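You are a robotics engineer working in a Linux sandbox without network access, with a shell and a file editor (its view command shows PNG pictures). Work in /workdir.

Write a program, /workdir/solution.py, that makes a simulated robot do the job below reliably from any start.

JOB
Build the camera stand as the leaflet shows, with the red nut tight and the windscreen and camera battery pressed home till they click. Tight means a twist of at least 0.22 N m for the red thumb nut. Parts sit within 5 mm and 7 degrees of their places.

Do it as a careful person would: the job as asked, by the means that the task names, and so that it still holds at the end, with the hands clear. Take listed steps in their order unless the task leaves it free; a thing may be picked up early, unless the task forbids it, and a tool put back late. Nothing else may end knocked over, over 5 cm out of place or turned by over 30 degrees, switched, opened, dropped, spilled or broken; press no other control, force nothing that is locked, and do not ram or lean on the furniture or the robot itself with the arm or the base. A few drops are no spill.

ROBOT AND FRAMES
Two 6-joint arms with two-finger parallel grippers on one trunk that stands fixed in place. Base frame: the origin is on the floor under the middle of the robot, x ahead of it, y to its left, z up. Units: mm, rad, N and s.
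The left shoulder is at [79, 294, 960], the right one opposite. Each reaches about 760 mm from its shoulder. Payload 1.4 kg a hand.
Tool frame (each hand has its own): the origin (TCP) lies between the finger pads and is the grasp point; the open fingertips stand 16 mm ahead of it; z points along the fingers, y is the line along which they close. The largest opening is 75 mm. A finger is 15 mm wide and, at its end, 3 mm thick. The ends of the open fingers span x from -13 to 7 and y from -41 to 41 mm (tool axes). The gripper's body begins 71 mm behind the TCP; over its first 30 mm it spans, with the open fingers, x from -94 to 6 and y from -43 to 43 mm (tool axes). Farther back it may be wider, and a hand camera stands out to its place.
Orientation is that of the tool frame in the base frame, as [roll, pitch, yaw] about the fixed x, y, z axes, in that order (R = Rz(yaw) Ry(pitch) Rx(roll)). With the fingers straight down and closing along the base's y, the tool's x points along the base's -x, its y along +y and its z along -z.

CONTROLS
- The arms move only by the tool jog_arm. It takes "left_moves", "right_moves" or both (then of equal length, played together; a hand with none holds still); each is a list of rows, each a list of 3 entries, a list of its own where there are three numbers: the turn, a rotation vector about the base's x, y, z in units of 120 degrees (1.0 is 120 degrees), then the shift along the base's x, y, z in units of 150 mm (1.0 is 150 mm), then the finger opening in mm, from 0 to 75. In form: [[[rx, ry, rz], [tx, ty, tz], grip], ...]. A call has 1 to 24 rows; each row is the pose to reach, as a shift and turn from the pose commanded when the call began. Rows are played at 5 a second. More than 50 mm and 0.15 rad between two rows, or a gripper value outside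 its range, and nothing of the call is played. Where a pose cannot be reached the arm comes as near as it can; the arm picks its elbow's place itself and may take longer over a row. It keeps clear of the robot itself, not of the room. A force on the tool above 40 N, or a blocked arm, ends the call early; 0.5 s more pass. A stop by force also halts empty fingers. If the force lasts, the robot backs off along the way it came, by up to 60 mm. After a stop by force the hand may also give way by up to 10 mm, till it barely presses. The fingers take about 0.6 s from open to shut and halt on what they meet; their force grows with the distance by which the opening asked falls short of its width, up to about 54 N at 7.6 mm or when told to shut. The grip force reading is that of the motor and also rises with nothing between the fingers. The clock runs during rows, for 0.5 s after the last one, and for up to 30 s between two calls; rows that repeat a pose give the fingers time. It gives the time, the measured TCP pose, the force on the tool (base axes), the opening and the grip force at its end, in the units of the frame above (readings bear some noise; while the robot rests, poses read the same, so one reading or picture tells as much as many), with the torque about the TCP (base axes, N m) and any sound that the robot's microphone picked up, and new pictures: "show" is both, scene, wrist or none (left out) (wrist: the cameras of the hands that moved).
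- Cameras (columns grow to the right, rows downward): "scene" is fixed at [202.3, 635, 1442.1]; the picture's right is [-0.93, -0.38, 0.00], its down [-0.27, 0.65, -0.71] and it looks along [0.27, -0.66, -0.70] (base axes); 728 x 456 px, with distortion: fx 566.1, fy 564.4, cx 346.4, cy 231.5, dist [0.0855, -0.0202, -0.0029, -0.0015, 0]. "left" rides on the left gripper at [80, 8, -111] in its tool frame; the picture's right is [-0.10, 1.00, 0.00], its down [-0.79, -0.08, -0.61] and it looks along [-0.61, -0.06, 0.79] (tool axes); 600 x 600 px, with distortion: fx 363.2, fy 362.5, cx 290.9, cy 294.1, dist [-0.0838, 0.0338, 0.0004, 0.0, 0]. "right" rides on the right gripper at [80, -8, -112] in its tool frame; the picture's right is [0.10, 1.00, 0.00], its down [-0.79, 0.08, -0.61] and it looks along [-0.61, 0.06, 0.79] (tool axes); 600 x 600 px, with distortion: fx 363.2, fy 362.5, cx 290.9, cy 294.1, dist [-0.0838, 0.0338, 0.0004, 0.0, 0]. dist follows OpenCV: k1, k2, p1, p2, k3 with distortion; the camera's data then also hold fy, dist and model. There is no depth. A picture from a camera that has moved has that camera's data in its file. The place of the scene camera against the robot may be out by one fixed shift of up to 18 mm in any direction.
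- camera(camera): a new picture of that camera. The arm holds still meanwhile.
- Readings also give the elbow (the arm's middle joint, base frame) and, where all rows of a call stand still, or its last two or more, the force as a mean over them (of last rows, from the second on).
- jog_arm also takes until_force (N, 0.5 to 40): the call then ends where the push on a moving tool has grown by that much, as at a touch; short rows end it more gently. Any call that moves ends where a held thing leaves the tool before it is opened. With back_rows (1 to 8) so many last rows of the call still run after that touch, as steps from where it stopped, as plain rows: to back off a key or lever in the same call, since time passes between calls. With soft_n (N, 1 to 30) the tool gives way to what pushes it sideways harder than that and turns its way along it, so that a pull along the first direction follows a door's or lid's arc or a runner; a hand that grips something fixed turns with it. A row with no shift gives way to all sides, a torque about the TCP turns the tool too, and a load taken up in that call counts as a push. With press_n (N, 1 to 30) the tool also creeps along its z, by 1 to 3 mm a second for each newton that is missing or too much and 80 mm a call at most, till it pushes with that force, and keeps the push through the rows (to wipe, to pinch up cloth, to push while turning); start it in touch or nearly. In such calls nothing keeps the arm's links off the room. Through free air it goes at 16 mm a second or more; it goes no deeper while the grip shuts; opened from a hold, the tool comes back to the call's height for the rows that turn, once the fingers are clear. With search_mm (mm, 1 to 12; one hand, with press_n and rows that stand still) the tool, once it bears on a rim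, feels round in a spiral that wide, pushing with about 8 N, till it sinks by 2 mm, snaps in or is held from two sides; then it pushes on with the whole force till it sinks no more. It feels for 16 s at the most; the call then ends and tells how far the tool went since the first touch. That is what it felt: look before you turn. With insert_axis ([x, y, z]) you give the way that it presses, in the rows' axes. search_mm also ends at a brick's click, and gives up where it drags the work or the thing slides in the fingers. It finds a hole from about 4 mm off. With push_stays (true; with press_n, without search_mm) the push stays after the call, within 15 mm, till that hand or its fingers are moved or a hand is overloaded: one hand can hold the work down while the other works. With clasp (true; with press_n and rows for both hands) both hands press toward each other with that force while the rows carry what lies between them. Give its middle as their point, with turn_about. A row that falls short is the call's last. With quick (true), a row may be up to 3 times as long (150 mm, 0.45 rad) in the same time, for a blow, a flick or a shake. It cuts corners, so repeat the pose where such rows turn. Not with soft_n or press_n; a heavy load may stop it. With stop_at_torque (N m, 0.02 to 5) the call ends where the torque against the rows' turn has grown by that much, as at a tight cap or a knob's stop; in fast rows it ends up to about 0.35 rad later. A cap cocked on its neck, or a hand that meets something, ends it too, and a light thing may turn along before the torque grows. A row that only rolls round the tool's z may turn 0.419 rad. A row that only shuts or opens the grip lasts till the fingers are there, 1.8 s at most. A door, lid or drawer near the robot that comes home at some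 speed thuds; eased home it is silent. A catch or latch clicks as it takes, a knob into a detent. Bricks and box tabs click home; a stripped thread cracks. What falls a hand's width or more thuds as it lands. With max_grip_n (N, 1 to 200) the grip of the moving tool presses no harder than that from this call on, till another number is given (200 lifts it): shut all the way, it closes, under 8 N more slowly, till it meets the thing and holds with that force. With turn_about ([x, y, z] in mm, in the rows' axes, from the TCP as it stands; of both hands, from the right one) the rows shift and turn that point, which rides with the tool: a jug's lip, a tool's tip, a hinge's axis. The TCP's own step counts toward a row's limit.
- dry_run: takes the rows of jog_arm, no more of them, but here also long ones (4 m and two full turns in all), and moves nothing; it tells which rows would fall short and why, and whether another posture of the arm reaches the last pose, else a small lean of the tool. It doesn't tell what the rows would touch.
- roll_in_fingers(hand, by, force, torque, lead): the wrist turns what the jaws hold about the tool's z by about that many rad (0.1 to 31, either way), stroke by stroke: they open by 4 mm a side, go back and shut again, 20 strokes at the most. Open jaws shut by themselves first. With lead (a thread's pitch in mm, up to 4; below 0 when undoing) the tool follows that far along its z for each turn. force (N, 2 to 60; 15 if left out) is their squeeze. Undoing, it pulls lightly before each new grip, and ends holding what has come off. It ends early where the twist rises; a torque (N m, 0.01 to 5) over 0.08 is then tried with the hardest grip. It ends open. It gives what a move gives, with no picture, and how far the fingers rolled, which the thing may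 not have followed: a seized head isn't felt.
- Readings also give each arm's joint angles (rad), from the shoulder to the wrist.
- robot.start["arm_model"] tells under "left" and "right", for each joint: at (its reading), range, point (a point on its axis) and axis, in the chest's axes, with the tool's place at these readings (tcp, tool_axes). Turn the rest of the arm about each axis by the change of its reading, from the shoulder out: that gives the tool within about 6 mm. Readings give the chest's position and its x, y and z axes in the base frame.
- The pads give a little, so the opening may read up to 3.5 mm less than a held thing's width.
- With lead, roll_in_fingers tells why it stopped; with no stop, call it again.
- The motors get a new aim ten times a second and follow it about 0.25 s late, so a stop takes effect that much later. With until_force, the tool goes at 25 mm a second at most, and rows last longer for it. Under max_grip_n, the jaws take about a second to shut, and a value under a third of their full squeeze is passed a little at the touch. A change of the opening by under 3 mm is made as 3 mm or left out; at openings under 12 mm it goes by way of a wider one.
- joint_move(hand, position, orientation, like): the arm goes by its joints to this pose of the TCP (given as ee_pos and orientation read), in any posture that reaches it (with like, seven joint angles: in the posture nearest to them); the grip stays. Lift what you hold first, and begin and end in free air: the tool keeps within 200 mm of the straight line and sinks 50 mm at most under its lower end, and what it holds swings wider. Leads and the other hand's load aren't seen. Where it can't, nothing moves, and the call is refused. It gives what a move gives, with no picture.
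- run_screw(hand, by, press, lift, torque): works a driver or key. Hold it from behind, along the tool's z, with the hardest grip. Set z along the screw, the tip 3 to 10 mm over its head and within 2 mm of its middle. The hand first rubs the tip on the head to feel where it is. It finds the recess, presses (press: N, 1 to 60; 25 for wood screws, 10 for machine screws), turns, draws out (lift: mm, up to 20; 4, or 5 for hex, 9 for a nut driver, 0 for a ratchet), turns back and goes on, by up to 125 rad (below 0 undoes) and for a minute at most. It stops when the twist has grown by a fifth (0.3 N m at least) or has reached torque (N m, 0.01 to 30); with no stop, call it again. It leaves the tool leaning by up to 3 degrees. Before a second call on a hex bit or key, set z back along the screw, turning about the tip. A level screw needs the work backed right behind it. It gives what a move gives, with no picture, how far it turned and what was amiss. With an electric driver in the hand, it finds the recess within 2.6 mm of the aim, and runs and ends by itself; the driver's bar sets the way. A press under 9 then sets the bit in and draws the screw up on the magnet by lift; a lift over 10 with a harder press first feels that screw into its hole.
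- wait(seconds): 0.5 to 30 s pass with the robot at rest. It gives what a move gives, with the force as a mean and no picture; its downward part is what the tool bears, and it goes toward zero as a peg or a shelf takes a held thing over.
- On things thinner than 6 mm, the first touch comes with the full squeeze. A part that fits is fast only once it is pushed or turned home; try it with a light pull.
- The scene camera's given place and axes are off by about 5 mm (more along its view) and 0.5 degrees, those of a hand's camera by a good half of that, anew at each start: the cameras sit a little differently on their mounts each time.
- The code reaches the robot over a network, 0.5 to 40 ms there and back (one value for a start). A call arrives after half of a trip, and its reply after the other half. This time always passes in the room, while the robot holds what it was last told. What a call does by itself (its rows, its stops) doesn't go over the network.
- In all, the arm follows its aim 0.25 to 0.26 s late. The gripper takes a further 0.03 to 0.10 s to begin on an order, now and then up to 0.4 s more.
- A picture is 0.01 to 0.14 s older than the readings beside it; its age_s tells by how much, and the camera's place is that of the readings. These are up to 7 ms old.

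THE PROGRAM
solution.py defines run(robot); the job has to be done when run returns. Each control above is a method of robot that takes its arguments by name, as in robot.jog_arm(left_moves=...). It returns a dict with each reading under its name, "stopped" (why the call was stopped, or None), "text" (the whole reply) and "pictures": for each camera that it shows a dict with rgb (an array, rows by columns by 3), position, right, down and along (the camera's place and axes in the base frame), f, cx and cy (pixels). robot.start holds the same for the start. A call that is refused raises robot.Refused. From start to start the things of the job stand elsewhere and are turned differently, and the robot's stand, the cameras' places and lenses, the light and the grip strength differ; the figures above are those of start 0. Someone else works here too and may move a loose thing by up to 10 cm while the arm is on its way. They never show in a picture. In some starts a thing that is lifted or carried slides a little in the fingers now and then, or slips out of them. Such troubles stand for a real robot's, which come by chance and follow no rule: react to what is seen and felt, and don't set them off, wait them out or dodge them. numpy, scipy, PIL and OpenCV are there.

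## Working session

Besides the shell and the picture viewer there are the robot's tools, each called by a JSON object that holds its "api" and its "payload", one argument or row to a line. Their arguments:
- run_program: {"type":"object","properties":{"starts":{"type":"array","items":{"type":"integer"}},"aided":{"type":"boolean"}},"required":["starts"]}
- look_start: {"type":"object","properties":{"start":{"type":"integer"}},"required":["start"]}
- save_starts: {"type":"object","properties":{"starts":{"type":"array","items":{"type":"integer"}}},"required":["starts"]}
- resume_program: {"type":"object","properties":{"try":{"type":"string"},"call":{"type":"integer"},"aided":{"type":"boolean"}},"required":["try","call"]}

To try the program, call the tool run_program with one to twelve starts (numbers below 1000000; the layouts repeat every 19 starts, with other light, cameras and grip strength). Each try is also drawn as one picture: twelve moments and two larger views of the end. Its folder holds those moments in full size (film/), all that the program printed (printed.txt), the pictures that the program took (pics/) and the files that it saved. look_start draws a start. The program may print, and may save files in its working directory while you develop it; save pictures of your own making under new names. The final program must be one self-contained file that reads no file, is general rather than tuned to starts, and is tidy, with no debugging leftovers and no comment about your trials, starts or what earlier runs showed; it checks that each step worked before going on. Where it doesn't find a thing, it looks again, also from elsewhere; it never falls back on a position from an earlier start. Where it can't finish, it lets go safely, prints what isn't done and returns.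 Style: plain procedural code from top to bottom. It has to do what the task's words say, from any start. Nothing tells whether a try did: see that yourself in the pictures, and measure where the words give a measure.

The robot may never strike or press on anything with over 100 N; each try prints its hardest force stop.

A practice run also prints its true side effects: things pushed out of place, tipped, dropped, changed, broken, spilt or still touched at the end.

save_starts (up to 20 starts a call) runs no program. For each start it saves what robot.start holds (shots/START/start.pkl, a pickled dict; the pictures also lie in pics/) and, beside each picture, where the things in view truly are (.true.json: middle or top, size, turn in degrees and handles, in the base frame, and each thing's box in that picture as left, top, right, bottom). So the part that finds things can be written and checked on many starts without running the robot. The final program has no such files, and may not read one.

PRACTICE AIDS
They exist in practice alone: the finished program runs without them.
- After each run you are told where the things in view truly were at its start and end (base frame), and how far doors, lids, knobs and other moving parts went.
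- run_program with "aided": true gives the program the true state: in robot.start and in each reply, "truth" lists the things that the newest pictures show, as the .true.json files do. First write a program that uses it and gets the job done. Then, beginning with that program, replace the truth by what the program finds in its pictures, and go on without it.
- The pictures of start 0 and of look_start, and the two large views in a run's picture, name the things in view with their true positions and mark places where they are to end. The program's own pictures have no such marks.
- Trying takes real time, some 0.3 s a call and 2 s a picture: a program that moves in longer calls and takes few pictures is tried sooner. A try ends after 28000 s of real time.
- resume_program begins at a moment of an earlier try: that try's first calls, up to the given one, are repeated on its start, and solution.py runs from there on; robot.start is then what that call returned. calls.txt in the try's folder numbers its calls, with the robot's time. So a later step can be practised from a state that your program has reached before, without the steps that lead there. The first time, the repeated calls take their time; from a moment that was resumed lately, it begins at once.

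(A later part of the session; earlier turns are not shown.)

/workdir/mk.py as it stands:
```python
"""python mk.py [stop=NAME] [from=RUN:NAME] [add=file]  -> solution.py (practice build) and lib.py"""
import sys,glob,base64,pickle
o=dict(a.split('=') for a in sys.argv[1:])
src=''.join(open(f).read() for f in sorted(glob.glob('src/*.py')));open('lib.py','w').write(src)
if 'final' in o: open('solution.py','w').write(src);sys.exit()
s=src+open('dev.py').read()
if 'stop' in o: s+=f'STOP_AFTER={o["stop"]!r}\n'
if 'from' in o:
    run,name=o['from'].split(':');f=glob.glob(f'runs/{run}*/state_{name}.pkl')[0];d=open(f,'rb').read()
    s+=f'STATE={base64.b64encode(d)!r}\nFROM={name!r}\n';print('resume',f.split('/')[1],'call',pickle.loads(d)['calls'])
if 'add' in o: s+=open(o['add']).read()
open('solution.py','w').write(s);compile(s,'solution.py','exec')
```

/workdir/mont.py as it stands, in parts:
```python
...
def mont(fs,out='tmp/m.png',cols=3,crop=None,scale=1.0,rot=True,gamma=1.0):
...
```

{"api": "run_program", "payload": {
  "starts": [263,264,265,266,267,268,269,270,271,272,273,274]
}}

```text
start 263: the program ran to its end; ended at 920 s after 403 calls; force stops 0; side effects: none; picture: runs/062_start263/film.png
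truly, at the start (base frame, mm): silver post middle [553.0, 175.0, 839.0], turned -90.0 degrees; blue camera arm middle [547.0, 284.0, 755.0], turned 97.0 degrees; black camera middle [292.0, 21.0, 774.0], turned -178.0 degrees; small lamp middle [581.0, -177.0, 757.0], turned -176.0 degrees; white diffuser middle [478.0, -255.0, 770.0], turned -90.0 degrees; silver microphone middle [568.0, -270.0, 789.0], turned -90.0 degrees; red thumb nut middle [417.0, 138.0, 756.0], turned -88.0 degrees; yellow camera battery middle [426.0, -234.0, 751.0], turned -35.0 degrees; orange windscreen middle [401.0, -142.0, 759.0], turned -19.0 degrees; stand plate middle [448.0, 0.0, 767.0], turned -90.0 degrees; grey kit board middle [458.0, 0.0, 755.0], turned -90.0 degrees
truly, at the end (base frame, mm): silver post middle [509.0, 0.0, 847.0], turned -90.0 degrees; blue camera arm middle [463.0, 1.0, 923.0], turned -91.0 degrees; black camera middle [427.0, 1.0, 933.0], turned -91.0 degrees; small lamp middle [510.0, 76.0, 805.0], turned -89.0 degrees; white diffuser middle [503.0, 76.0, 845.0], turned -89.0 degrees; silver microphone middle [510.0, -76.0, 797.0], turned -89.0 degrees; red thumb nut middle [507.0, 0.0, 939.0], turned -110.0 degrees; yellow camera battery middle [427.0, 1.0, 959.0], turned -91.0 degrees; orange windscreen middle [510.0, -76.0, 836.0], turned -177.0 degrees
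mount: the camera is not where it was
The camera stand is built.

start 264: the program ran to its end; ended at 1064 s after 454 calls; force stops 0; side effects: none; picture: runs/062_start264/film.png
truly, at the start (base frame, mm): silver post middle [553.0, 125.0, 839.0], turned -90.0 degrees; blue camera arm middle [497.0, 185.0, 755.0], turned 0.0 degrees; black camera middle [289.0, 42.0, 774.0], turned 11.0 degrees; small lamp middle [578.0, -230.0, 757.0], turned 177.0 degrees; white diffuser middle [478.0, -305.0, 770.0], turned -90.0 degrees; silver microphone middle [568.0, -320.0, 789.0], turned -90.0 degrees; red thumb nut middle [302.0, 101.0, 756.0], turned -36.0 degrees; yellow camera battery middle [565.0, -387.0, 746.0], turned 90.0 degrees; orange windscreen middle [459.0, -222.0, 759.0], turned 148.0 degrees
truly, at the end (base frame, mm): silver post middle [509.0, -50.0, 847.0], turned -90.0 degrees; blue camera arm middle [463.0, -50.0, 923.0], turned -90.0 degrees; black camera middle [428.0, -49.0, 933.0], turned -90.0 degrees; small lamp middle [509.0, 26.0, 805.0], turned -89.0 degrees; white diffuser middle [503.0, 26.0, 845.0], turned -89.0 degrees; silver microphone middle [510.0, -126.0, 797.0], turned -89.0 degrees; red thumb nut middle [507.0, -50.0, 939.0], turned -11.0 degrees; yellow camera battery middle [427.0, -49.0, 959.0], turned 90.0 degrees; orange windscreen middle [510.0, -126.0, 836.0], turned 60.0 degrees
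The camera stand is built.

start 265: the program ran to its end; ended at 1171 s after 481 calls; force stops 0; side effects: none; picture: runs/062_start265/film.png
truly, at the start (base frame, mm): silver post middle [603.0, 175.0, 839.0], turned -90.0 degrees; blue camera arm middle [504.0, 239.0, 755.0], turned 155.0 degrees; black camera middle [372.0, -71.0, 774.0], turned -18.0 degrees; small lamp middle [638.0, 65.0, 757.0], turned -23.0 degrees; white diffuser middle [528.0, -255.0, 770.0], turned -90.0 degrees; silver microphone middle [618.0, -270.0, 789.0], turned -90.0 degrees; red thumb nut middle [542.0, 138.0, 756.0], turned -102.0 degrees; yellow camera battery middle [478.0, -209.0, 751.0], turned 34.0 degrees; orange windscreen middle [361.0, -173.0, 759.0], turned 150.0 degrees; stand plate middle [498.0, 0.0, 767.0], turned -90.0 degrees; grey kit board middle [508.0, 0.0, 755.0], turned -90.0 degrees
truly, at the end (base frame, mm): silver post middle [559.0, 0.0, 847.0], turned -90.0 degrees; blue camera arm middle [513.0, 1.0, 923.0], turned -91.0 degrees; black camera middle [477.0, 1.0, 933.0], turned -91.0 degrees; small lamp middle [559.0, 76.0, 805.0], turned -90.0 degrees; white diffuser middle [553.0, 76.0, 845.0], turned -89.0 degrees; silver microphone middle [560.0, -76.0, 797.0], turned -71.0 degrees; red thumb nut middle [557.0, 0.0, 939.0], turned -95.0 degrees; yellow camera battery middle [477.0, 1.0, 959.0], turned -91.0 degrees; orange windscreen middle [560.0, -76.0, 836.0], turned 46.0 degrees
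mount: the arm slipped out of the left hand
mount: the camera is not where it was
The camera stand is built.

start 266: the program ran to its end; ended at 1067 s after 456 calls; force stops 0; side effects: none; picture: runs/062_start266/film.png
truly, at the start (base frame, mm): silver post middle [603.0, 175.0, 839.0], turned -90.0 degrees; blue camera arm middle [507.0, 303.0, 755.0], turned -9.0 degrees; black camera middle [357.0, 54.0, 774.0], turned 93.0 degrees; small lamp middle [638.0, -52.0, 757.0], turned 3.0 degrees; white diffuser middle [528.0, -255.0, 770.0], turned -90.0 degrees; silver microphone middle [618.0, -270.0, 789.0], turned -90.0 degrees; red thumb nut middle [419.0, 189.0, 756.0], turned -26.0 degrees; yellow camera battery middle [569.0, -352.0, 746.0], turned -163.0 degrees; orange windscreen middle [337.0, -110.0, 760.0], turned -77.0 degrees; stand plate middle [498.0, 0.0, 767.0], turned -90.0 degrees; grey kit board middle [508.0, 0.0, 755.0], turned -90.0 degrees
truly, at the end (base frame, mm): silver post middle [559.0, 0.0, 847.0], turned -90.0 degrees; blue camera arm middle [513.0, 0.0, 923.0], turned -91.0 degrees; black camera middle [477.0, 1.0, 933.0], turned -91.0 degrees; small lamp middle [560.0, 76.0, 805.0], turned -90.0 degrees; white diffuser middle [553.0, 76.0, 845.0], turned -90.0 degrees; silver microphone middle [560.0, -76.0, 797.0], turned -90.0 degrees; red thumb nut middle [557.0, 0.0, 939.0], turned -21.0 degrees; yellow camera battery middle [476.0, 1.0, 960.0], turned 89.0 degrees; orange windscreen middle [560.0, -76.0, 836.0], turned 151.0 degrees
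mount: the right hand met something on its way to the battery
The camera stand is built.

start 267: the program ran to its end; ended at 913 s after 397 calls; force stops 0; side effects: none; picture: runs/062_start267/film.png
truly, at the start (base frame, mm): silver post middle [553.0, 175.0, 839.0], turned -90.0 degrees; blue camera arm middle [508.0, 363.0, 753.0], turned -172.0 degrees; black camera middle [395.0, -182.0, 775.0], turned -6.0 degrees; small lamp middle [587.0, -120.0, 757.0], turned 35.0 degrees; white diffuser middle [478.0, -255.0, 770.0], turned -90.0 degrees; silver microphone middle [568.0, -270.0, 789.0], turned -90.0 degrees; red thumb nut middle [304.0, 15.0, 756.0], turned 109.0 degrees; yellow camera battery middle [455.0, -325.0, 748.0], turned -77.0 degrees; orange windscreen middle [314.0, -86.0, 759.0], turned -120.0 degrees; stand plate middle [448.0, 0.0, 767.0], turned -90.0 degrees; grey kit board middle [458.0, 0.0, 755.0], turned -90.0 degrees
truly, at the end (base frame, mm): silver post middle [509.0, 0.0, 847.0], turned -90.0 degrees; blue camera arm middle [463.0, 0.0, 923.0], turned -90.0 degrees; black camera middle [427.0, 1.0, 933.0], turned -91.0 degrees; small lamp middle [509.0, 76.0, 805.0], turned -89.0 degrees; white diffuser middle [503.0, 76.0, 845.0], turned -89.0 degrees; silver microphone middle [510.0, -76.0, 797.0], turned -90.0 degrees; red thumb nut middle [507.0, 0.0, 939.0], turned 112.0 degrees; yellow camera battery middle [427.0, 1.0, 959.0], turned -91.0 degrees; orange windscreen middle [510.0, -76.0, 836.0], turned 90.0 degrees
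The camera stand is built.

start 268: the program ran to its end; ended at 882 s after 388 calls; force stops 0; side effects: none; picture: runs/062_start268/film.png
truly, at the start (base frame, mm): silver post middle [603.0, 275.0, 839.0], turned -90.0 degrees; blue camera arm middle [578.0, 376.0, 755.0], turned -173.0 degrees; black camera middle [363.0, -56.0, 774.0], turned -101.0 degrees; small lamp middle [635.0, -12.0, 757.0], turned -26.0 degrees; white diffuser middle [528.0, -155.0, 770.0], turned -90.0 degrees; silver microphone middle [618.0, -170.0, 789.0], turned -90.0 degrees; red thumb nut middle [357.0, 239.0, 756.0], turned -43.0 degrees; yellow camera battery middle [498.0, -289.0, 746.0], turned 54.0 degrees; orange windscreen middle [364.0, 110.0, 759.0], turned 1.0 degrees; stand plate middle [498.0, 100.0, 767.0], turned -90.0 degrees; grey kit board middle [508.0, 100.0, 755.0], turned -90.0 degrees
truly, at the end (base frame, mm): silver post middle [559.0, 100.0, 847.0], turned -90.0 degrees; blue camera arm middle [513.0, 100.0, 923.0], turned -90.0 degrees; black camera middle [477.0, 100.0, 933.0], turned -90.0 degrees; small lamp middle [559.0, 176.0, 805.0], turned -92.0 degrees; white diffuser middle [553.0, 176.0, 845.0], turned -91.0 degrees; silver microphone middle [560.0, 24.0, 797.0], turned -59.0 degrees; red thumb nut middle [557.0, 100.0, 939.0], turned -32.0 degrees; yellow camera battery middle [477.0, 100.0, 959.0], turned 90.0 degrees; orange windscreen middle [560.0, 24.0, 836.0], turned 37.0 degrees
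The camera stand is built.

start 269: the program ran to its end; ended at 982 s after 420 calls; force stops 0; side effects: none; picture: runs/062_start269/film.png
truly, at the start (base frame, mm): silver post middle [553.0, 275.0, 839.0], turned -90.0 degrees; blue camera arm middle [398.0, 380.0, 755.0], turned 92.0 degrees; black camera middle [392.0, -80.0, 775.0], turned 61.0 degrees; small lamp middle [569.0, 120.0, 757.0], turned 150.0 degrees; white diffuser middle [478.0, -155.0, 770.0], turned -90.0 degrees; silver microphone middle [568.0, -170.0, 789.0], turned -90.0 degrees; red thumb nut middle [427.0, 247.0, 756.0], turned 136.0 degrees; yellow camera battery middle [562.0, -276.0, 746.0], turned 118.0 degrees; orange windscreen middle [293.0, 59.0, 759.0], turned -147.0 degrees; stand plate middle [448.0, 100.0, 767.0], turned -90.0 degrees; grey kit board middle [458.0, 100.0, 755.0], turned -90.0 degrees
truly, at the end (base frame, mm): silver post middle [509.0, 101.0, 847.0], turned -90.0 degrees; blue camera arm middle [463.0, 101.0, 923.0], turned -90.0 degrees; black camera middle [427.0, 102.0, 933.0], turned -90.0 degrees; small lamp middle [509.0, 176.0, 805.0], turned -90.0 degrees; white diffuser middle [503.0, 176.0, 845.0], turned -90.0 degrees; silver microphone middle [510.0, 24.0, 797.0], turned -88.0 degrees; yellow camera battery middle [427.0, 102.0, 960.0], turned -91.0 degrees; orange windscreen middle [510.0, 24.0, 836.0], turned 108.0 degrees; stand plate middle [448.0, 100.0, 767.0], turned -90.0 degrees
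The camera stand is built.

start 270: the program ran to its end; ended at 887 s after 393 calls; force stops 0; side effects: none; picture: runs/062_start270/film.png
truly, at the start (base frame, mm): silver post middle [553.0, 225.0, 839.0], turned -90.0 degrees; blue camera arm middle [476.0, 265.0, 755.0], turned -12.0 degrees; black camera middle [305.0, 123.0, 774.0], turned 52.0 degrees; small lamp middle [570.0, -60.0, 757.0], turned 79.0 degrees; white diffuser middle [478.0, -205.0, 770.0], turned -90.0 degrees; silver microphone middle [568.0, -220.0, 789.0], turned -90.0 degrees; red thumb nut middle [298.0, 224.0, 756.0], turned -122.0 degrees; yellow camera battery middle [376.0, -258.0, 751.0], turned 32.0 degrees; orange windscreen middle [326.0, -70.0, 759.0], turned -60.0 degrees; stand plate middle [448.0, 50.0, 767.0], turned -90.0 degrees; grey kit board middle [458.0, 50.0, 755.0], turned -90.0 degrees
truly, at the end (base frame, mm): silver post middle [509.0, 50.0, 847.0], turned -90.0 degrees; blue camera arm middle [463.0, 50.0, 923.0], turned -90.0 degrees; black camera middle [427.0, 50.0, 933.0], turned -91.0 degrees; silver microphone middle [510.0, -26.0, 797.0], turned -86.0 degrees; red thumb nut middle [507.0, 50.0, 939.0], turned -137.0 degrees; yellow camera battery middle [427.0, 50.0, 959.0], turned 89.0 degrees; orange windscreen middle [510.0, -26.0, 836.0], turned 44.0 degrees
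The camera stand is built.

start 271: the program ran to its end; ended at 881 s after 395 calls; force stops 0; side effects: none; picture: runs/062_start271/film.png
truly, at the start (base frame, mm): silver post middle [603.0, 125.0, 839.0], turned -90.0 degrees; blue camera arm middle [553.0, 254.0, 755.0], turned 141.0 degrees; black camera middle [441.0, -211.0, 775.0], turned -26.0 degrees; small lamp middle [603.0, -230.0, 797.0], turned -90.0 degrees; white diffuser middle [528.0, -305.0, 770.0], turned -90.0 degrees; silver microphone middle [618.0, -320.0, 789.0], turned -90.0 degrees; red thumb nut middle [373.0, -107.0, 756.0], turned -105.0 degrees; yellow camera battery middle [464.0, -341.0, 751.0], turned 153.0 degrees; orange windscreen middle [354.0, -227.0, 759.0], turned -57.0 degrees; stand plate middle [498.0, -50.0, 767.0], turned -90.0 degrees; grey kit board middle [508.0, -50.0, 755.0], turned -90.0 degrees
truly, at the end (base frame, mm): silver post middle [559.0, -50.0, 847.0], turned -90.0 degrees; blue camera arm middle [513.0, -49.0, 923.0], turned -91.0 degrees; black camera middle [477.0, -49.0, 933.0], turned -91.0 degrees; small lamp middle [560.0, 26.0, 805.0], turned -90.0 degrees; white diffuser middle [553.0, 26.0, 845.0], turned -90.0 degrees; silver microphone middle [560.0, -126.0, 797.0], turned -45.0 degrees; red thumb nut middle [557.0, -50.0, 939.0], turned 167.0 degrees; yellow camera battery middle [477.0, -49.0, 959.0], turned 89.0 degrees; orange windscreen middle [560.0, -126.0, 836.0], turned 179.0 degrees
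mount: the arm is not where it was
mount: the arm slipped out of the left hand
The camera stand is built.

start 272: the program ran to its end; ended at 858 s after 370 calls; force stops 0; side effects: none; picture: runs/062_start272/film.png
truly, at the start (base frame, mm): silver post middle [553.0, 275.0, 839.0], turned -90.0 degrees; blue camera arm middle [408.0, 429.0, 754.0], turned -172.0 degrees; black camera middle [291.0, 38.0, 774.0], turned -161.0 degrees; small lamp middle [594.0, 152.0, 757.0], turned -13.0 degrees; white diffuser middle [478.0, -155.0, 770.0], turned -90.0 degrees; silver microphone middle [568.0, -170.0, 789.0], turned -90.0 degrees; red thumb nut middle [300.0, 191.0, 756.0], turned -31.0 degrees; yellow camera battery middle [369.0, -220.0, 749.0], turned 46.0 degrees; orange windscreen middle [299.0, 104.0, 759.0], turned 86.0 degrees; stand plate middle [448.0, 100.0, 767.0], turned -90.0 degrees; grey kit board middle [458.0, 100.0, 755.0], turned -90.0 degrees
truly, at the end (base frame, mm): silver post middle [509.0, 100.0, 847.0], turned -90.0 degrees; blue camera arm middle [463.0, 100.0, 923.0], turned -90.0 degrees; black camera middle [427.0, 100.0, 933.0], turned -90.0 degrees; small lamp middle [509.0, 176.0, 805.0], turned -90.0 degrees; white diffuser middle [503.0, 176.0, 845.0], turned -89.0 degrees; silver microphone middle [510.0, 24.0, 797.0], turned -90.0 degrees; red thumb nut middle [507.0, 100.0, 939.0], turned -19.0 degrees; yellow camera battery middle [427.0, 100.0, 959.0], turned 90.0 degrees; orange windscreen middle [510.0, 24.0, 836.0], turned 45.0 degrees
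The camera stand is built.

start 273: the program ran to its end; ended at 930 s after 407 calls; force stops 0; side effects: none; picture: runs/062_start273/film.png
truly, at the start (base frame, mm): silver post middle [553.0, 275.0, 839.0], turned -90.0 degrees; blue camera arm middle [421.0, 281.0, 755.0], turned -123.0 degrees; black camera middle [318.0, 63.0, 774.0], turned -115.0 degrees; small lamp middle [581.0, -29.0, 757.0], turned 49.0 degrees; white diffuser middle [478.0, -155.0, 770.0], turned -90.0 degrees; silver microphone middle [568.0, -170.0, 789.0], turned -90.0 degrees; red thumb nut middle [289.0, 131.0, 756.0], turned -81.0 degrees; yellow camera battery middle [420.0, -141.0, 751.0], turned 24.0 degrees; orange windscreen middle [323.0, -2.0, 759.0], turned 106.0 degrees; stand plate middle [448.0, 100.0, 767.0], turned -90.0 degrees; grey kit board middle [458.0, 100.0, 755.0], turned -90.0 degrees; stand leaflet middle [745.0, 88.0, 873.0], turned -90.0 degrees
truly, at the end (base frame, mm): silver post middle [509.0, 100.0, 847.0], turned -90.0 degrees; blue camera arm middle [463.0, 100.0, 923.0], turned -90.0 degrees; black camera middle [427.0, 100.0, 933.0], turned -90.0 degrees; small lamp middle [509.0, 176.0, 805.0], turned -90.0 degrees; silver microphone middle [510.0, 24.0, 797.0], turned -75.0 degrees; red thumb nut middle [507.0, 100.0, 939.0], turned -81.0 degrees; yellow camera battery middle [426.0, 100.0, 959.0], turned 89.0 degrees; orange windscreen middle [510.0, 24.0, 836.0], turned 134.0 degrees; stand plate middle [448.0, 100.0, 767.0], turned -90.0 degrees
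mount: the arm is not where it was
The camera stand is built.

start 274: the program ran to its end; ended at 831 s after 230 calls; force stops 0; side effects: rig lamp on the floor; picture: runs/062_start274/film.png
truly, at the start (base frame, mm): silver post middle [603.0, 325.0, 839.0], turned -90.0 degrees; blue camera arm middle [598.0, 416.0, 755.0], turned 115.0 degrees; black camera middle [459.0, -27.0, 774.0], turned -115.0 degrees; small lamp middle [694.0, 71.0, 773.0], turned -180.0 degrees; white diffuser middle [528.0, -105.0, 770.0], turned -90.0 degrees; silver microphone middle [618.0, -120.0, 789.0], turned -90.0 degrees; red thumb nut middle [370.0, -3.0, 756.0], turned 158.0 degrees; yellow camera battery middle [379.0, -154.0, 751.0], turned 95.0 degrees; orange windscreen middle [350.0, 61.0, 759.0], turned -171.0 degrees; stand plate middle [498.0, 150.0, 767.0], turned -90.0 degrees; grey kit board middle [508.0, 150.0, 755.0], turned -90.0 degrees
truly, at the end (base frame, mm): silver post middle [603.0, 325.0, 839.0], turned -90.0 degrees; blue camera arm middle [598.0, 417.0, 755.0], turned 115.0 degrees; black camera middle [459.0, -27.0, 774.0], turned -115.0 degrees; white diffuser middle [528.0, -105.0, 770.0], turned -90.0 degrees; silver microphone middle [618.0, -120.0, 789.0], turned -90.0 degrees; yellow camera battery middle [379.0, -154.0, 751.0], turned 95.0 degrees; orange windscreen middle [350.0, 61.0, 759.0], turned -171.0 degrees; stand plate middle [499.0, 151.0, 767.0], turned -90.0 degrees; grey kit board middle [508.0, 150.0, 755.0], turned -90.0 degrees
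mount: the lamp slid in the fingers instead of entering its seat
mount: the lamp slid in the fingers instead of entering its seat
mount: the lamp is not to be found
mount: the lamp is not to be found
mount: the lamp is not to be found
mount: the lamp is not to be found
mount: the lamp is not to be found
build: giving up on the lamp
Not done: lamp, diffuser, microphone, windscreen, post, arm, nut, camera, battery
```

View /workdir/runs/062_start274/film.png

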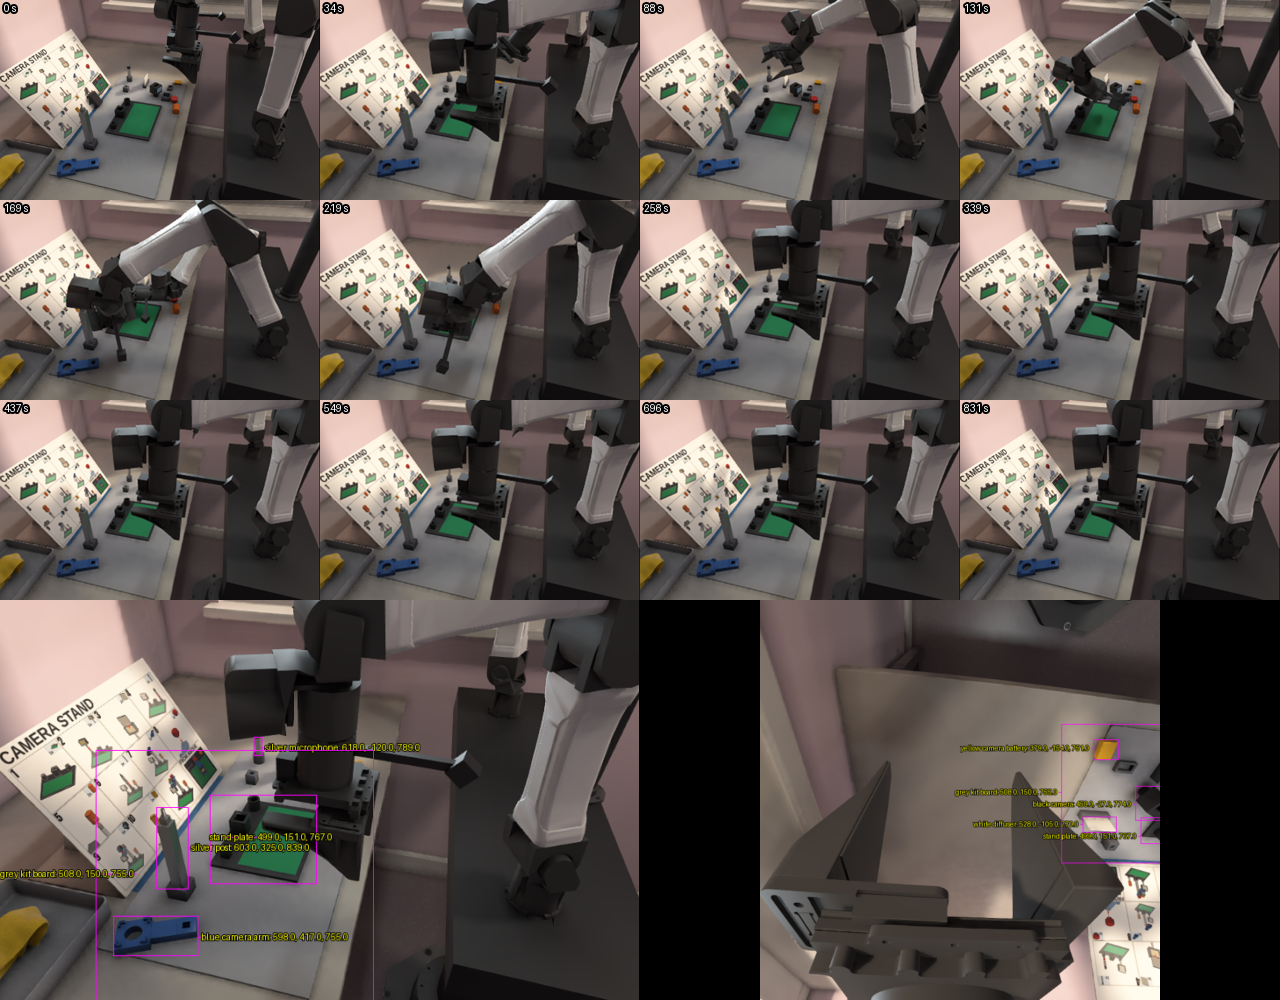

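```bash
cd /workdir && ls runs/062_start274 runs/062_start274/film | head -60 && ls runs/062_start274/pics | wc -l && cut -c1-200 runs/062_start274/calls.txt | head -130
```

```text
runs/062_start274:
calls.txt
film
film.png
pics
printed.txt
solution.py

runs/062_start274/film:
00_0s.png
01_34s.png
02_88s.png
03_131s.png
04_169s.png
05_219s.png
06_258s.png
07_339s.png
08_437s.png
09_549s.png
10_696s.png
11_831s.png
172
1 9.7 s jog_arm
2 13.4 s jog_arm
3 13.4 s camera
4 19.5 s jog_arm
5 19.5 s camera
6 22.8 s jog_arm
7 22.9 s camera
8 28.3 s jog_arm
9 33.7 s jog_arm
10 35.0 s jog_arm
11 35.1 s camera
12 39.8 s jog_arm
13 39.8 s camera
14 42.8 s jog_arm
15 42.8 s camera
16 46.6 s jog_arm
17 46.6 s camera
18 52.0 s jog_arm
19 53.0 s jog_arm
20 88.1 s jog_arm
21 88.1 s camera
22 100.4 s jog_arm
23 100.5 s camera
24 118.3 s jog_arm
25 118.3 s camera
26 119.9 s jog_arm
27 121.7 s jog_arm
28 122.8 s jog_arm
29 124.7 s jog_arm
30 124.8 s camera
31 131.3 s jog_arm
32 135.1 s jog_arm
33 135.1 s camera
34 141.6 s jog_arm
35 146.1 s jog_arm
36 146.2 s camera
37 147.6 s jog_arm
38 149.5 s jog_arm
39 150.4 s jog_arm
40 152.1 s jog_arm
41 153.2 s jog_arm
42 155.2 s jog_arm
43 158.9 s jog_arm
44 158.9 s camera
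45 163.2 s jog_arm
46 166.9 s jog_arm
47 166.9 s camera
48 167.0 s camera
49 169.5 s jog_arm
50 172.0 s jog_arm
51 172.0 s camera
52 172.1 s camera
53 174.2 s jog_arm
54 176.1 s jog_arm
55 177.7 s jog_arm
56 180.6 s jog_arm
57 181.9 s jog_arm
58 184.3 s jog_arm
59 186.8 s jog_arm
60 188.1 s jog_arm
61 191.5 s jog_arm
62 191.5 s camera
63 191.6 s camera
64 192.5 s jog_arm
65 193.4 s jog_arm
66 195.9 s jog_arm
67 196.0 s camera
68 199.6 s jog_arm
69 201.0 s jog_arm
70 205.3 s jog_arm
71 205.4 s camera
72 205.4 s camera
73 207.9 s jog_arm
74 210.5 s jog_arm
75 210.5 s camera
76 210.6 s camera
77 212.5 s jog_arm
78 214.4 s jog_arm
79 216.1 s jog_arm
80 218.7 s jog_arm
81 220.0 s jog_arm
82 222.5 s jog_arm
83 225.1 s jog_arm
84 226.4 s jog_arm
85 229.7 s jog_arm
86 229.8 s camera
87 229.8 s camera
88 230.7 s jog_arm
89 231.7 s jog_arm
90 234.2 s jog_arm
91 234.2 s camera
92 238.5 s jog_arm
93 241.1 s jog_arm
94 244.6 s jog_arm
95 245.7 s jog_arm
96 247.7 s jog_arm
97 253.0 s jog_arm
98 258.4 s jog_arm
99 259.7 s jog_arm
100 262.9 s jog_arm
101 262.9 s camera
102 266.4 s jog_arm
103 266.4 s camera
104 271.1 s jog_arm
105 271.1 s camera
106 275.3 s jog_arm
107 275.4 s camera
108 283.5 s jog_arm
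109 283.5 s camera
110 289.1 s jog_arm
111 289.1 s camera
112 296.9 s jog_arm
113 296.9 s camera
114 306.0 s jog_arm
115 310.8 s jog_arm
116 310.8 s camera
117 319.4 s jog_arm
118 319.4 s camera
119 332.4 s jog_arm
120 332.5 s camera
121 339.0 s jog_arm
122 339.1 s camera
123 349.4 s jog_arm
124 350.1 s jog_arm
125 354.9 s jog_arm
126 357.9 s jog_arm
127 357.9 s camera
128 362.0 s jog_arm
129 362.0 s camera
130 367.4 s jog_arm
```

```bash
cd /workdir && ls runs/062_start274/pics | grep png | head -40; cat mont.py
```

```text
000_left.png
000_right.png
000_scene.png
004_left.png
007_left.png
009_left.png
015_right.png
018_right.png
020_right.png
023_right.png
029_left.png
032_left.png
035_left.png
041_left.png
045_left.png
049_right.png
059_right.png
062_right.png
063_left.png
067_right.png
068_left.png
080_right.png
081_left.png
085_right.png
090_right.png
091_left.png
094_right.png
095_left.png
106_right.png
107_left.png
112_right.png
124_left.png
126_left.png
128_left.png
131_left.png
133_left.png
135_left.png
138_left.png
141_right.png
144_right.png
import sys,cv2,numpy as np,glob,os
def mont(fs,out='tmp/m.png',cols=3,crop=None,scale=1.0,rot=True,gamma=1.0):
    ims=[]
    for f in fs:
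        im=cv2.imread(f) if isinstance(f,str) else f
        if crop: im=im[crop[1]:crop[3],crop[0]:crop[2]]
        if gamma!=1: im=(255*(im/255.)**gamma).astype(np.uint8)
        if rot: im=cv2.rotate(im,cv2.ROTATE_180)
        if scale!=1: im=cv2.resize(im,None,fx=scale,fy=scale,interpolation=cv2.INTER_CUBIC if scale>1 else cv2.INTER_AREA)
        im=np.ascontiguousarray(im)
        if isinstance(f,str): cv2.putText(im,os.path.basename(f)[:-4],(3,14),0,0.5,(0,255,255),1)
        ims.append(im)
    H=max(i.shape[0] for i in ims);W=max(i.shape[1] for i in ims)
    ims=[cv2.copyMakeBorder(i,0,H-i.shape[0],0,W-i.shape[1],0) for i in ims]
    while len(ims)%cols: ims.append(np.zeros_like(ims[0]))
    cv2.imwrite(out,np.vstack([np.hstack(ims[i:i+cols]) for i in range(0,len(ims),cols)]))
```

```bash
cd /workdir && python - <<'E'
from mont import *
d='runs/062_start274/pics/'
mont([d+n+'.png' for n in '049_right 059_right 062_right 063_left 067_right 068_left 080_right 081_left 085_right 106_right 107_left 112_right'.split()],cols=4,scale=0.7,gamma=0.7)
E
```

```text
(no output)
```

View /workdir/tmp/m.png

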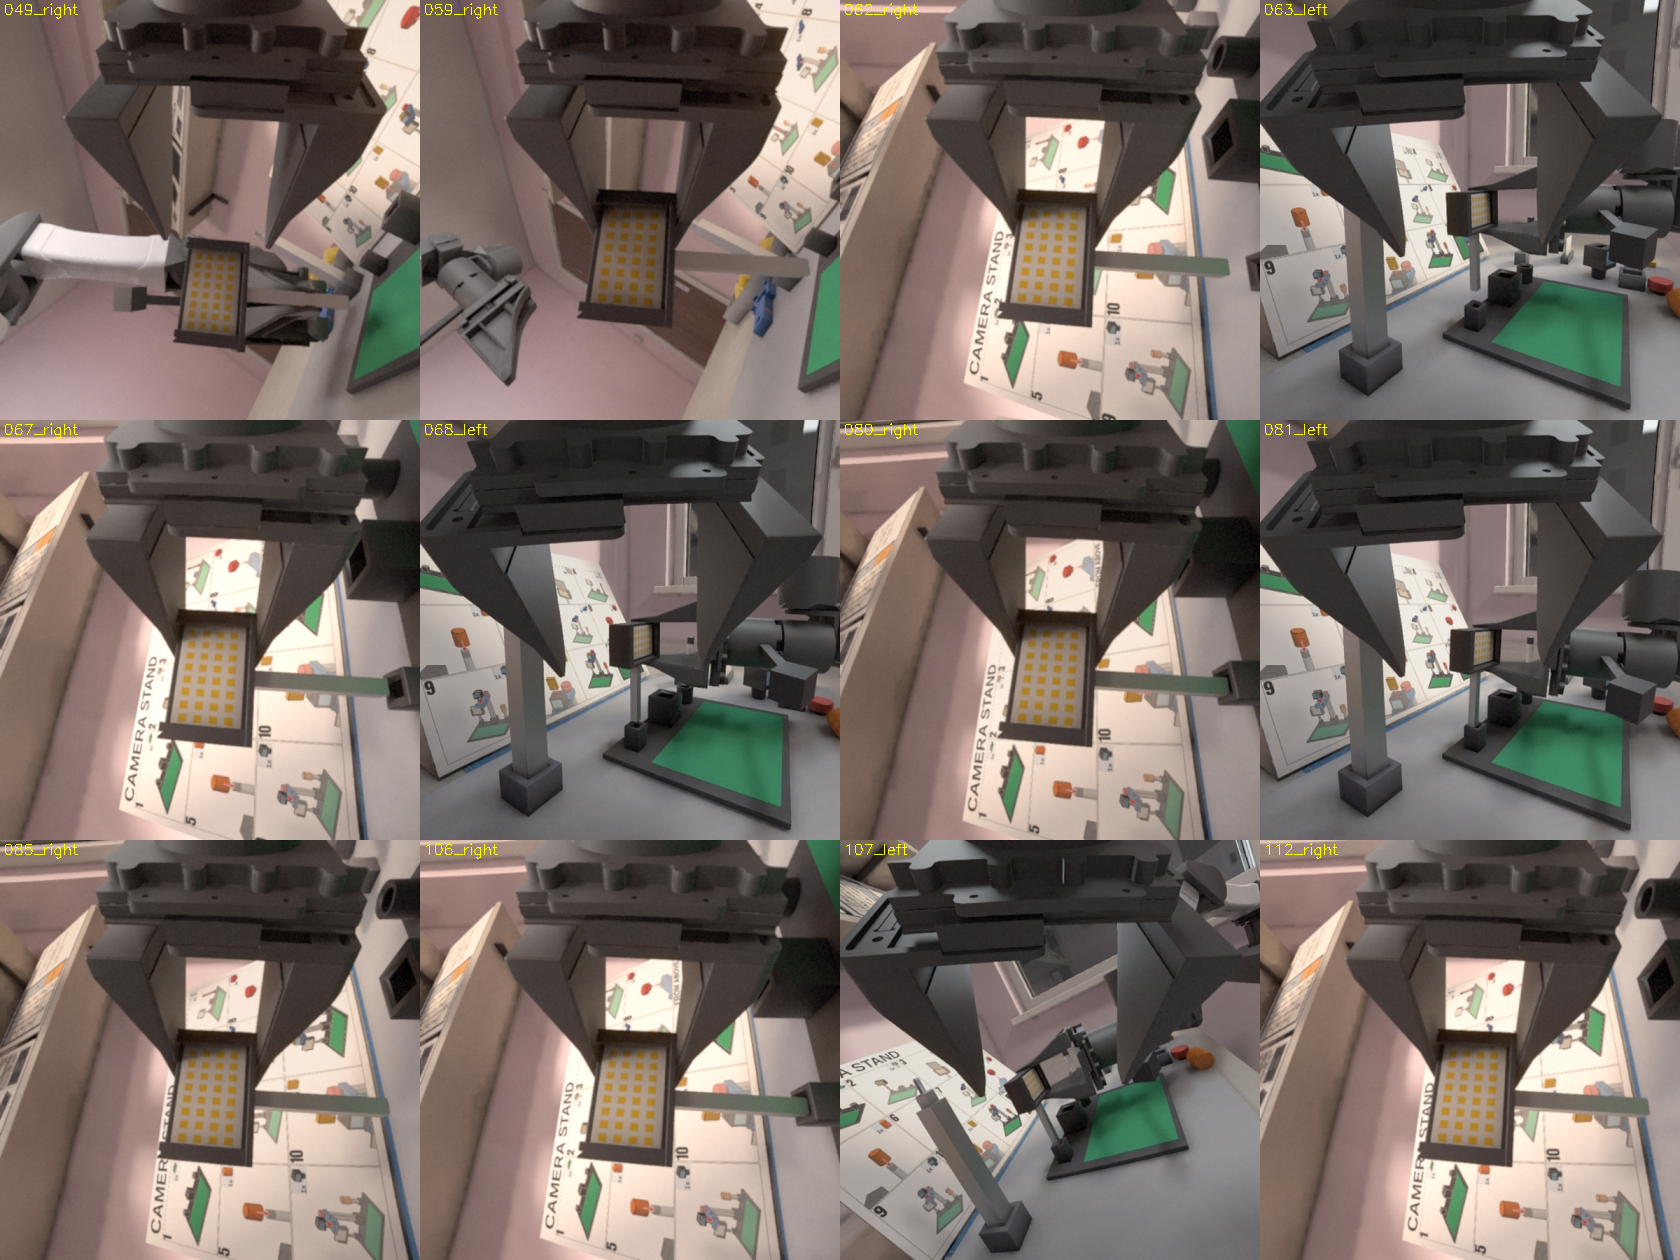

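```bash
cd /workdir && python mk.py stop=lamp && cat dev.py | head -150
```

```text
# ======== practice only ========
import pickle, time, traceback, os, base64, sys
np.set_printoptions(precision=1, suppress=True, linewidth=220)
LOGF = open("log.txt", "w", buffering=1)
DEV = SimpleNamespace(calls=0, time=0, job=None, n=0, depth=0, views=[], last=None)
def say(*a): print(f"[{DEV.calls} {DEV.time:.0f}s]" + " " * DEV.depth, *a, file=LOGF)
def short(s): return "(%.1f %.1f %.1f|%.1f %.1f %.1f)" % (*s[:3], *np.degrees(s[3:6]))
class Spy:
    def __init__(s, robot): s.r = robot; s.start = robot.start; s.Refused = robot.Refused
    def __getattr__(s, k):
        f = getattr(s.r, k)
        def g(**kw):
            r = f(**kw); DEV.calls += 1; DEV.time = r.get("time", DEV.time); DEV.last = r
            if k != "camera":
                extra = [l for l in r["text"].split("\n") if not l.startswith(("left_", "right_", "chest", "time", "left joints", "right joints"))]
                opts = {a: b for a, b in kw.items() if not a.endswith("_moves")}
                h = "left" if "left_moves" in kw or kw.get("hand") == "left" else "right"
                if extra or r["stopped"]:
                    say("   >", k, h, opts, "F", r.get(h + "_wrist_force"), "T", r.get(h + "_wrist_torque"), "w", r.get(h + "_width"), r.get(h + "_gripper_force"), "|", extra)
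            return r
        return g
def traced(name, tell):
    f = globals()[name]
    def g(*a, **k):
        say(name, tell(*a, **k)); DEV.depth += 0
        try: return f(*a, **k)
        finally: DEV.depth -= 1
    globals()[name] = g
def tilt_of(T): return "p%s tilt%.0f az%.0f" % (T[:3, 3], np.degrees(np.arccos(-T[2, 2])), np.degrees(np.arctan2(T[1, 2], T[0, 2])))
traced("take", lambda job, hand, name, grasp, width, slant=np.eye(4), excess=3: f"{name} {hand.name} w{width}{' PINCH' * (excess > 3)} slant{np.degrees(rotvec(slant)).round()}{slant[2, 3]:.0f} {tilt_of(place_of(job, job.things[name]) @ grasp)} grasp {grasp[:3, 3]} {grasp[:3, 2]}")
traced("put_in", lambda job, name: f"{name} {tilt_of(seat_of(job, name) @ inv(job.things[name].pose))}")
traced("set_down", lambda job, hand, pose: f"{pose[:3, 3]}")
traced("hand_over", lambda job, giver, grasp, width, meeting: f"{tilt_of(meeting @ inv(job.things[giver.load].pose))}")
traced("let_go", lambda job, hand: f"F {hand.force} slack {short(apart(hand.read, hand.aim))}")
_play = play
PLAYS = open("plays.pkl", "wb")
def play(job, hand, poses, *a, **k):
    try: return _play(job, hand, poses, *a, **k)
    finally:
        pickle.dump(dict(call=DEV.calls, hand=hand.name, aim=hand.aim, last=poses[-1], read=hand.read, force=hand.force, torque=hand.torque, load=hand.load, width=hand.width,
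                         joints=DEV.last.get(hand.name + "_joint angles"), still=len(poses) > 1 and np.allclose(poses[-1], poses[-2])), PLAYS); PLAYS.flush()
_view = view
def view(picture, hand):
    V = _view(picture, hand); V.raw = picture["rgb"]; V.pic = {k: v for k, v in picture.items() if k != "rgb"}
    return V
def draw(V, items, centre, half, px=260):
    c = pixels(V, np.array(centre, float)); hw = half * 363 / np.linalg.norm(lens_pose(V)[:3, 3] - centre); sc = px / (2 * hw)
    up = pixels(V, np.array(centre, float) + Z) - c; a = np.degrees(np.arctan2(up[0], -up[1]))
    A = cv2.getRotationMatrix2D((float(c[0]), float(c[1])), a, sc); A[:, 2] += px / 2 - c
    im = cv2.warpAffine((255 * (V.raw[:, :, ::-1] / 255.) ** 0.7).astype(np.uint8), A, (px, px), flags=cv2.INTER_CUBIC)
    for S, T in items:
        i = edges_in_sight(V, S, T, [(o.shape, body_pose(V, o), 1) for o in V.robot])[::2]
        for u in pixels(V, carry(T, S.P[i])) @ A[:, :2].T + A[:, 2]: cv2.circle(im, (int(u[0] * 8), int(u[1] * 8)), 4, (255, 0, 255), -1, cv2.LINE_AA, 3)
    return im
def keep_view(V, job, tag):
    DEV.n += 1
    things = {n: (b.hand, b.pose, place_of(job, b)) for n, b in job.things.items() if n in PARTS}
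    pickle.dump(dict(pic=dict(V.pic, rgb=cv2.imencode(".png", V.raw)[1]), hand=V.hand, tool=V.tool, mount=V.mount, doubt=V.doubt, things=things, white=V.white, tag=tag,
                     robot=[(o.hand, o.pose, [(p["low"], p["high"]) for p in o.shape.pieces]) for o in V.robot]), open("v%03d.pkl" % DEV.n, "wb"))
_observe = observe
def observe(job, hands, spreads):
    before = [tool_pose(h) for h in hands]
    views, bodies = _observe(job, hands, spreads)
    ims = []
    for V in views:
        keep_view(V, job, list(spreads))
        poses = [(b.shape, next(W.tool for W in views if W.hand == b.hand) @ b.pose if b.hand else b.pose) for b in bodies.values()][::-1]
        S, T = poses[0]
        ims.append(draw(V, poses, carry(T, S.middle) if len(views) == 1 else (T[:3, 3] * 2 + carry(T, S.middle)) / 3, min(S.radius + 15, 60)))
    cv2.imwrite("o%03d.jpg" % DEV.n, np.hstack(ims))
    say(f"o{DEV.n:03d}", " ".join(f"{V.hand[0]} kit{V.share:.2f} {short(apart(T, V.tool))}" for V, T in zip(views, before)), " ".join(f"{n} {b.share:.2f}/{b.seen} {short(b.went)}" for n, b in bodies.items()))
    return views, bodies
_misfit = misfit
def misfit(job, hands, name, height):
    pose, step = _misfit(job, hands, name, height); say("misfit", height, short(step), "F", hands[0].force); return pose, step
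_home_in = home_in
def home_in(job, hand, pose, tip, **k):
    c = DEV.calls; _home_in(job, hand, pose, tip, **k); say("home_in", DEV.calls - c, short(apart(tool_pose(hand) @ frame(tip), pose @ frame(tip))))
_sink = sink
def sink(job, hand, home):
    c = DEV.calls; r = _sink(job, hand, home); say("sink", DEV.calls - c, "reached %.1f" % r, short(apart(home, tool_pose(hand))), "F", hand.force); return r
_leaning = leaning
def leaning(hand, pose, tip, force):
    if force: say("  lean", force, "tip", carry(tool_pose(hand), tip), "F", hand.force)
    return _leaning(hand, pose, tip, force)
_twist_on = twist_on
def twist_on(hand):
    t = _twist_on(hand); say("  twist %.2f w %.1f" % (t, hand.width)); return t
traced("press_home", lambda job, name, s: name)
traced("hunt", lambda job, name, views=(): name)
traced("put_aside", lambda job, hand: hand.load)
_adopt = adopt
def adopt(job, name, found):
    _adopt(job, name, found); b = found[0]; say("  adopt", name, carry(b.pose, b.shape.middle), "up", b.pose[2, :3], "%.2f %.2f %d" % (b.share, b.match, b.seen), [round(float(b.score)) for b in found[:3]])
_look_at = look_at
def look_at(job, points, *a):
    V = _look_at(job, points, *a); keep_view(V, job, "look_at"); say("  look_at v%03d" % DEV.n, V.hand, points.mean(0), "kit %.2f" % V.share); return V
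def attempt(job, step, *arguments):
    try:
        step(job, *arguments); return True
    except (Trouble, job.robot.Refused, ValueError, LookupError, cv2.error) as trouble:
        say("TROUBLE", *[f"{f.name}:{f.lineno}" for f in traceback.extract_tb(sys.exc_info()[2]) if f.name != "g"][1:], repr(trouble)); print(f"[{DEV.calls}] {trouble}"[:110]); return False
_hollow_match = hollow_match; DEV.hollow = []
def hollow_match(V, S, pose, others):
    h = _hollow_match(V, S, pose, others); DEV.hollow.append(round(float(h), 1)); return h
_make_sure = make_sure
def make_sure(job, name):
    b = job.things[name]; r = [round(float(s)) for s, _ in b.rivals]; T = b.pose; c = DEV.calls; _make_sure(job, name); say("make_sure", name, r, DEV.hollow, "calls", DEV.calls - c, "changed", differ(b.shape, T, b.pose, 6, 25))
traced("shake", lambda job, hand, tip, radius: f"{radius} slack {short(apart(hand.read, hand.aim))} F {hand.force}")
def snapshot(job, tag):
    state = dict(hands=job.hands, things={n: {k: v for k, v in vars(b).items() if k != "shape"} for n, b in job.things.items() if n in PARTS}, calls=DEV.calls, n=DEV.n,
                 more={k: v for k, v in vars(job).items() if k not in ("robot", "hands", "things", "views")})
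    pickle.dump(state, open(f"state_{tag}.pkl", "wb")); say("STATE", tag, DEV.calls)
_mount = mount
def mount(job, name, tries):
    snapshot(job, name + (str(tries) if tries else "")); _mount(job, name, tries + RESUMED.pop(name, 0))
    say("DONE", name, "offset %.1f mm %.1f deg" % offset(PARTS[name], job.things[name].pose, seat_of(job, name)))
    if name == STOP_AFTER: raise SystemExit
RESUMED = {}
_search = search
def search(job, name, views, *a):
    if not DEV.views: DEV.views = list(views)
    return _search(job, name, views, *a)
_survey = survey
def survey(job):
    DEV.job = job
    if STATE is None:
        DEV.views = []; _survey(job); views = DEV.views
        for V in views: keep_view(V, job, "survey")
        say("survey", " ".join("%.2f" % V.share for V in views), "missing", [n for n in PARTS if n not in job.things])
        return views
    st = pickle.loads(base64.b64decode(STATE))
    job.hands = st["hands"]; job.things = {n: SimpleNamespace(shape=PARTS[n], **d) for n, d in st["things"].items()}; vars(job).update(st["more"]); DEV.calls = st["calls"]; DEV.n = st["n"]
    if FROM[-1].isdigit(): RESUMED[FROM[:-1]] = int(FROM[-1])
_run = run
def run(robot):
    t = time.time()
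    try: _run(Spy(robot)); snapshot(DEV.job, 'end')
    except SystemExit: snapshot(DEV.job, 'end')
    except Exception:
        say(*[f"{f.name}:{f.lineno}" for f in traceback.extract_tb(sys.exc_info()[2])], repr(sys.exc_info()[1])); print(repr(sys.exc_info()[1]))
        if DEV.job: snapshot(DEV.job, "end")
    say("END real %.0f s" % (time.time() - t))
STATE, FROM, STOP_AFTER = None, None, None
```

{"api": "run_program", "payload": {
  "starts": [274]
}}

```text
start 274: the program ran to its end; ended at 191 s after 66 calls; force stops 0; side effects: none; picture: runs/063_start274/film.png
truly, at the start (base frame, mm): silver post middle [603.0, 325.0, 839.0], turned -90.0 degrees; blue camera arm middle [598.0, 416.0, 755.0], turned 115.0 degrees; black camera middle [459.0, -27.0, 774.0], turned -115.0 degrees; small lamp middle [694.0, 71.0, 773.0], turned -180.0 degrees; white diffuser middle [528.0, -105.0, 770.0], turned -90.0 degrees; silver microphone middle [618.0, -120.0, 789.0], turned -90.0 degrees; red thumb nut middle [370.0, -3.0, 756.0], turned 158.0 degrees; yellow camera battery middle [379.0, -154.0, 751.0], turned 95.0 degrees; orange windscreen middle [350.0, 61.0, 759.0], turned -171.0 degrees; stand plate middle [498.0, 150.0, 767.0], turned -90.0 degrees; grey kit board middle [508.0, 150.0, 755.0], turned -90.0 degrees
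truly, at the end (base frame, mm): silver post middle [603.0, 325.0, 839.0], turned -90.0 degrees; blue camera arm middle [598.0, 416.0, 755.0], turned 115.0 degrees; black camera middle [459.0, -27.0, 774.0], turned -115.0 degrees; small lamp middle [560.0, 226.0, 805.0], turned -90.0 degrees; white diffuser middle [528.0, -105.0, 770.0], turned -90.0 degrees; silver microphone middle [618.0, -120.0, 789.0], turned -90.0 degrees; red thumb nut middle [370.0, -3.0, 756.0], turned 158.0 degrees; orange windscreen middle [350.0, 61.0, 759.0], turned -171.0 degrees; stand plate middle [498.0, 150.0, 767.0], turned -90.0 degrees; grey kit board middle [508.0, 150.0, 755.0], turned -90.0 degrees; stand leaflet middle [788.0, 150.0, 873.0], turned -90.0 degrees; grey tray middle [788.0, 525.0, 760.0], turned -90.0 degrees; yellow cloth middle [796.0, 546.0, 763.0], its own corners [[817.0, 435.0, 745.0], [827.0, 549.0, 745.0], [717.0, 622.0, 745.0], [851.0, 514.0, 745.0]], 21% lying open
```

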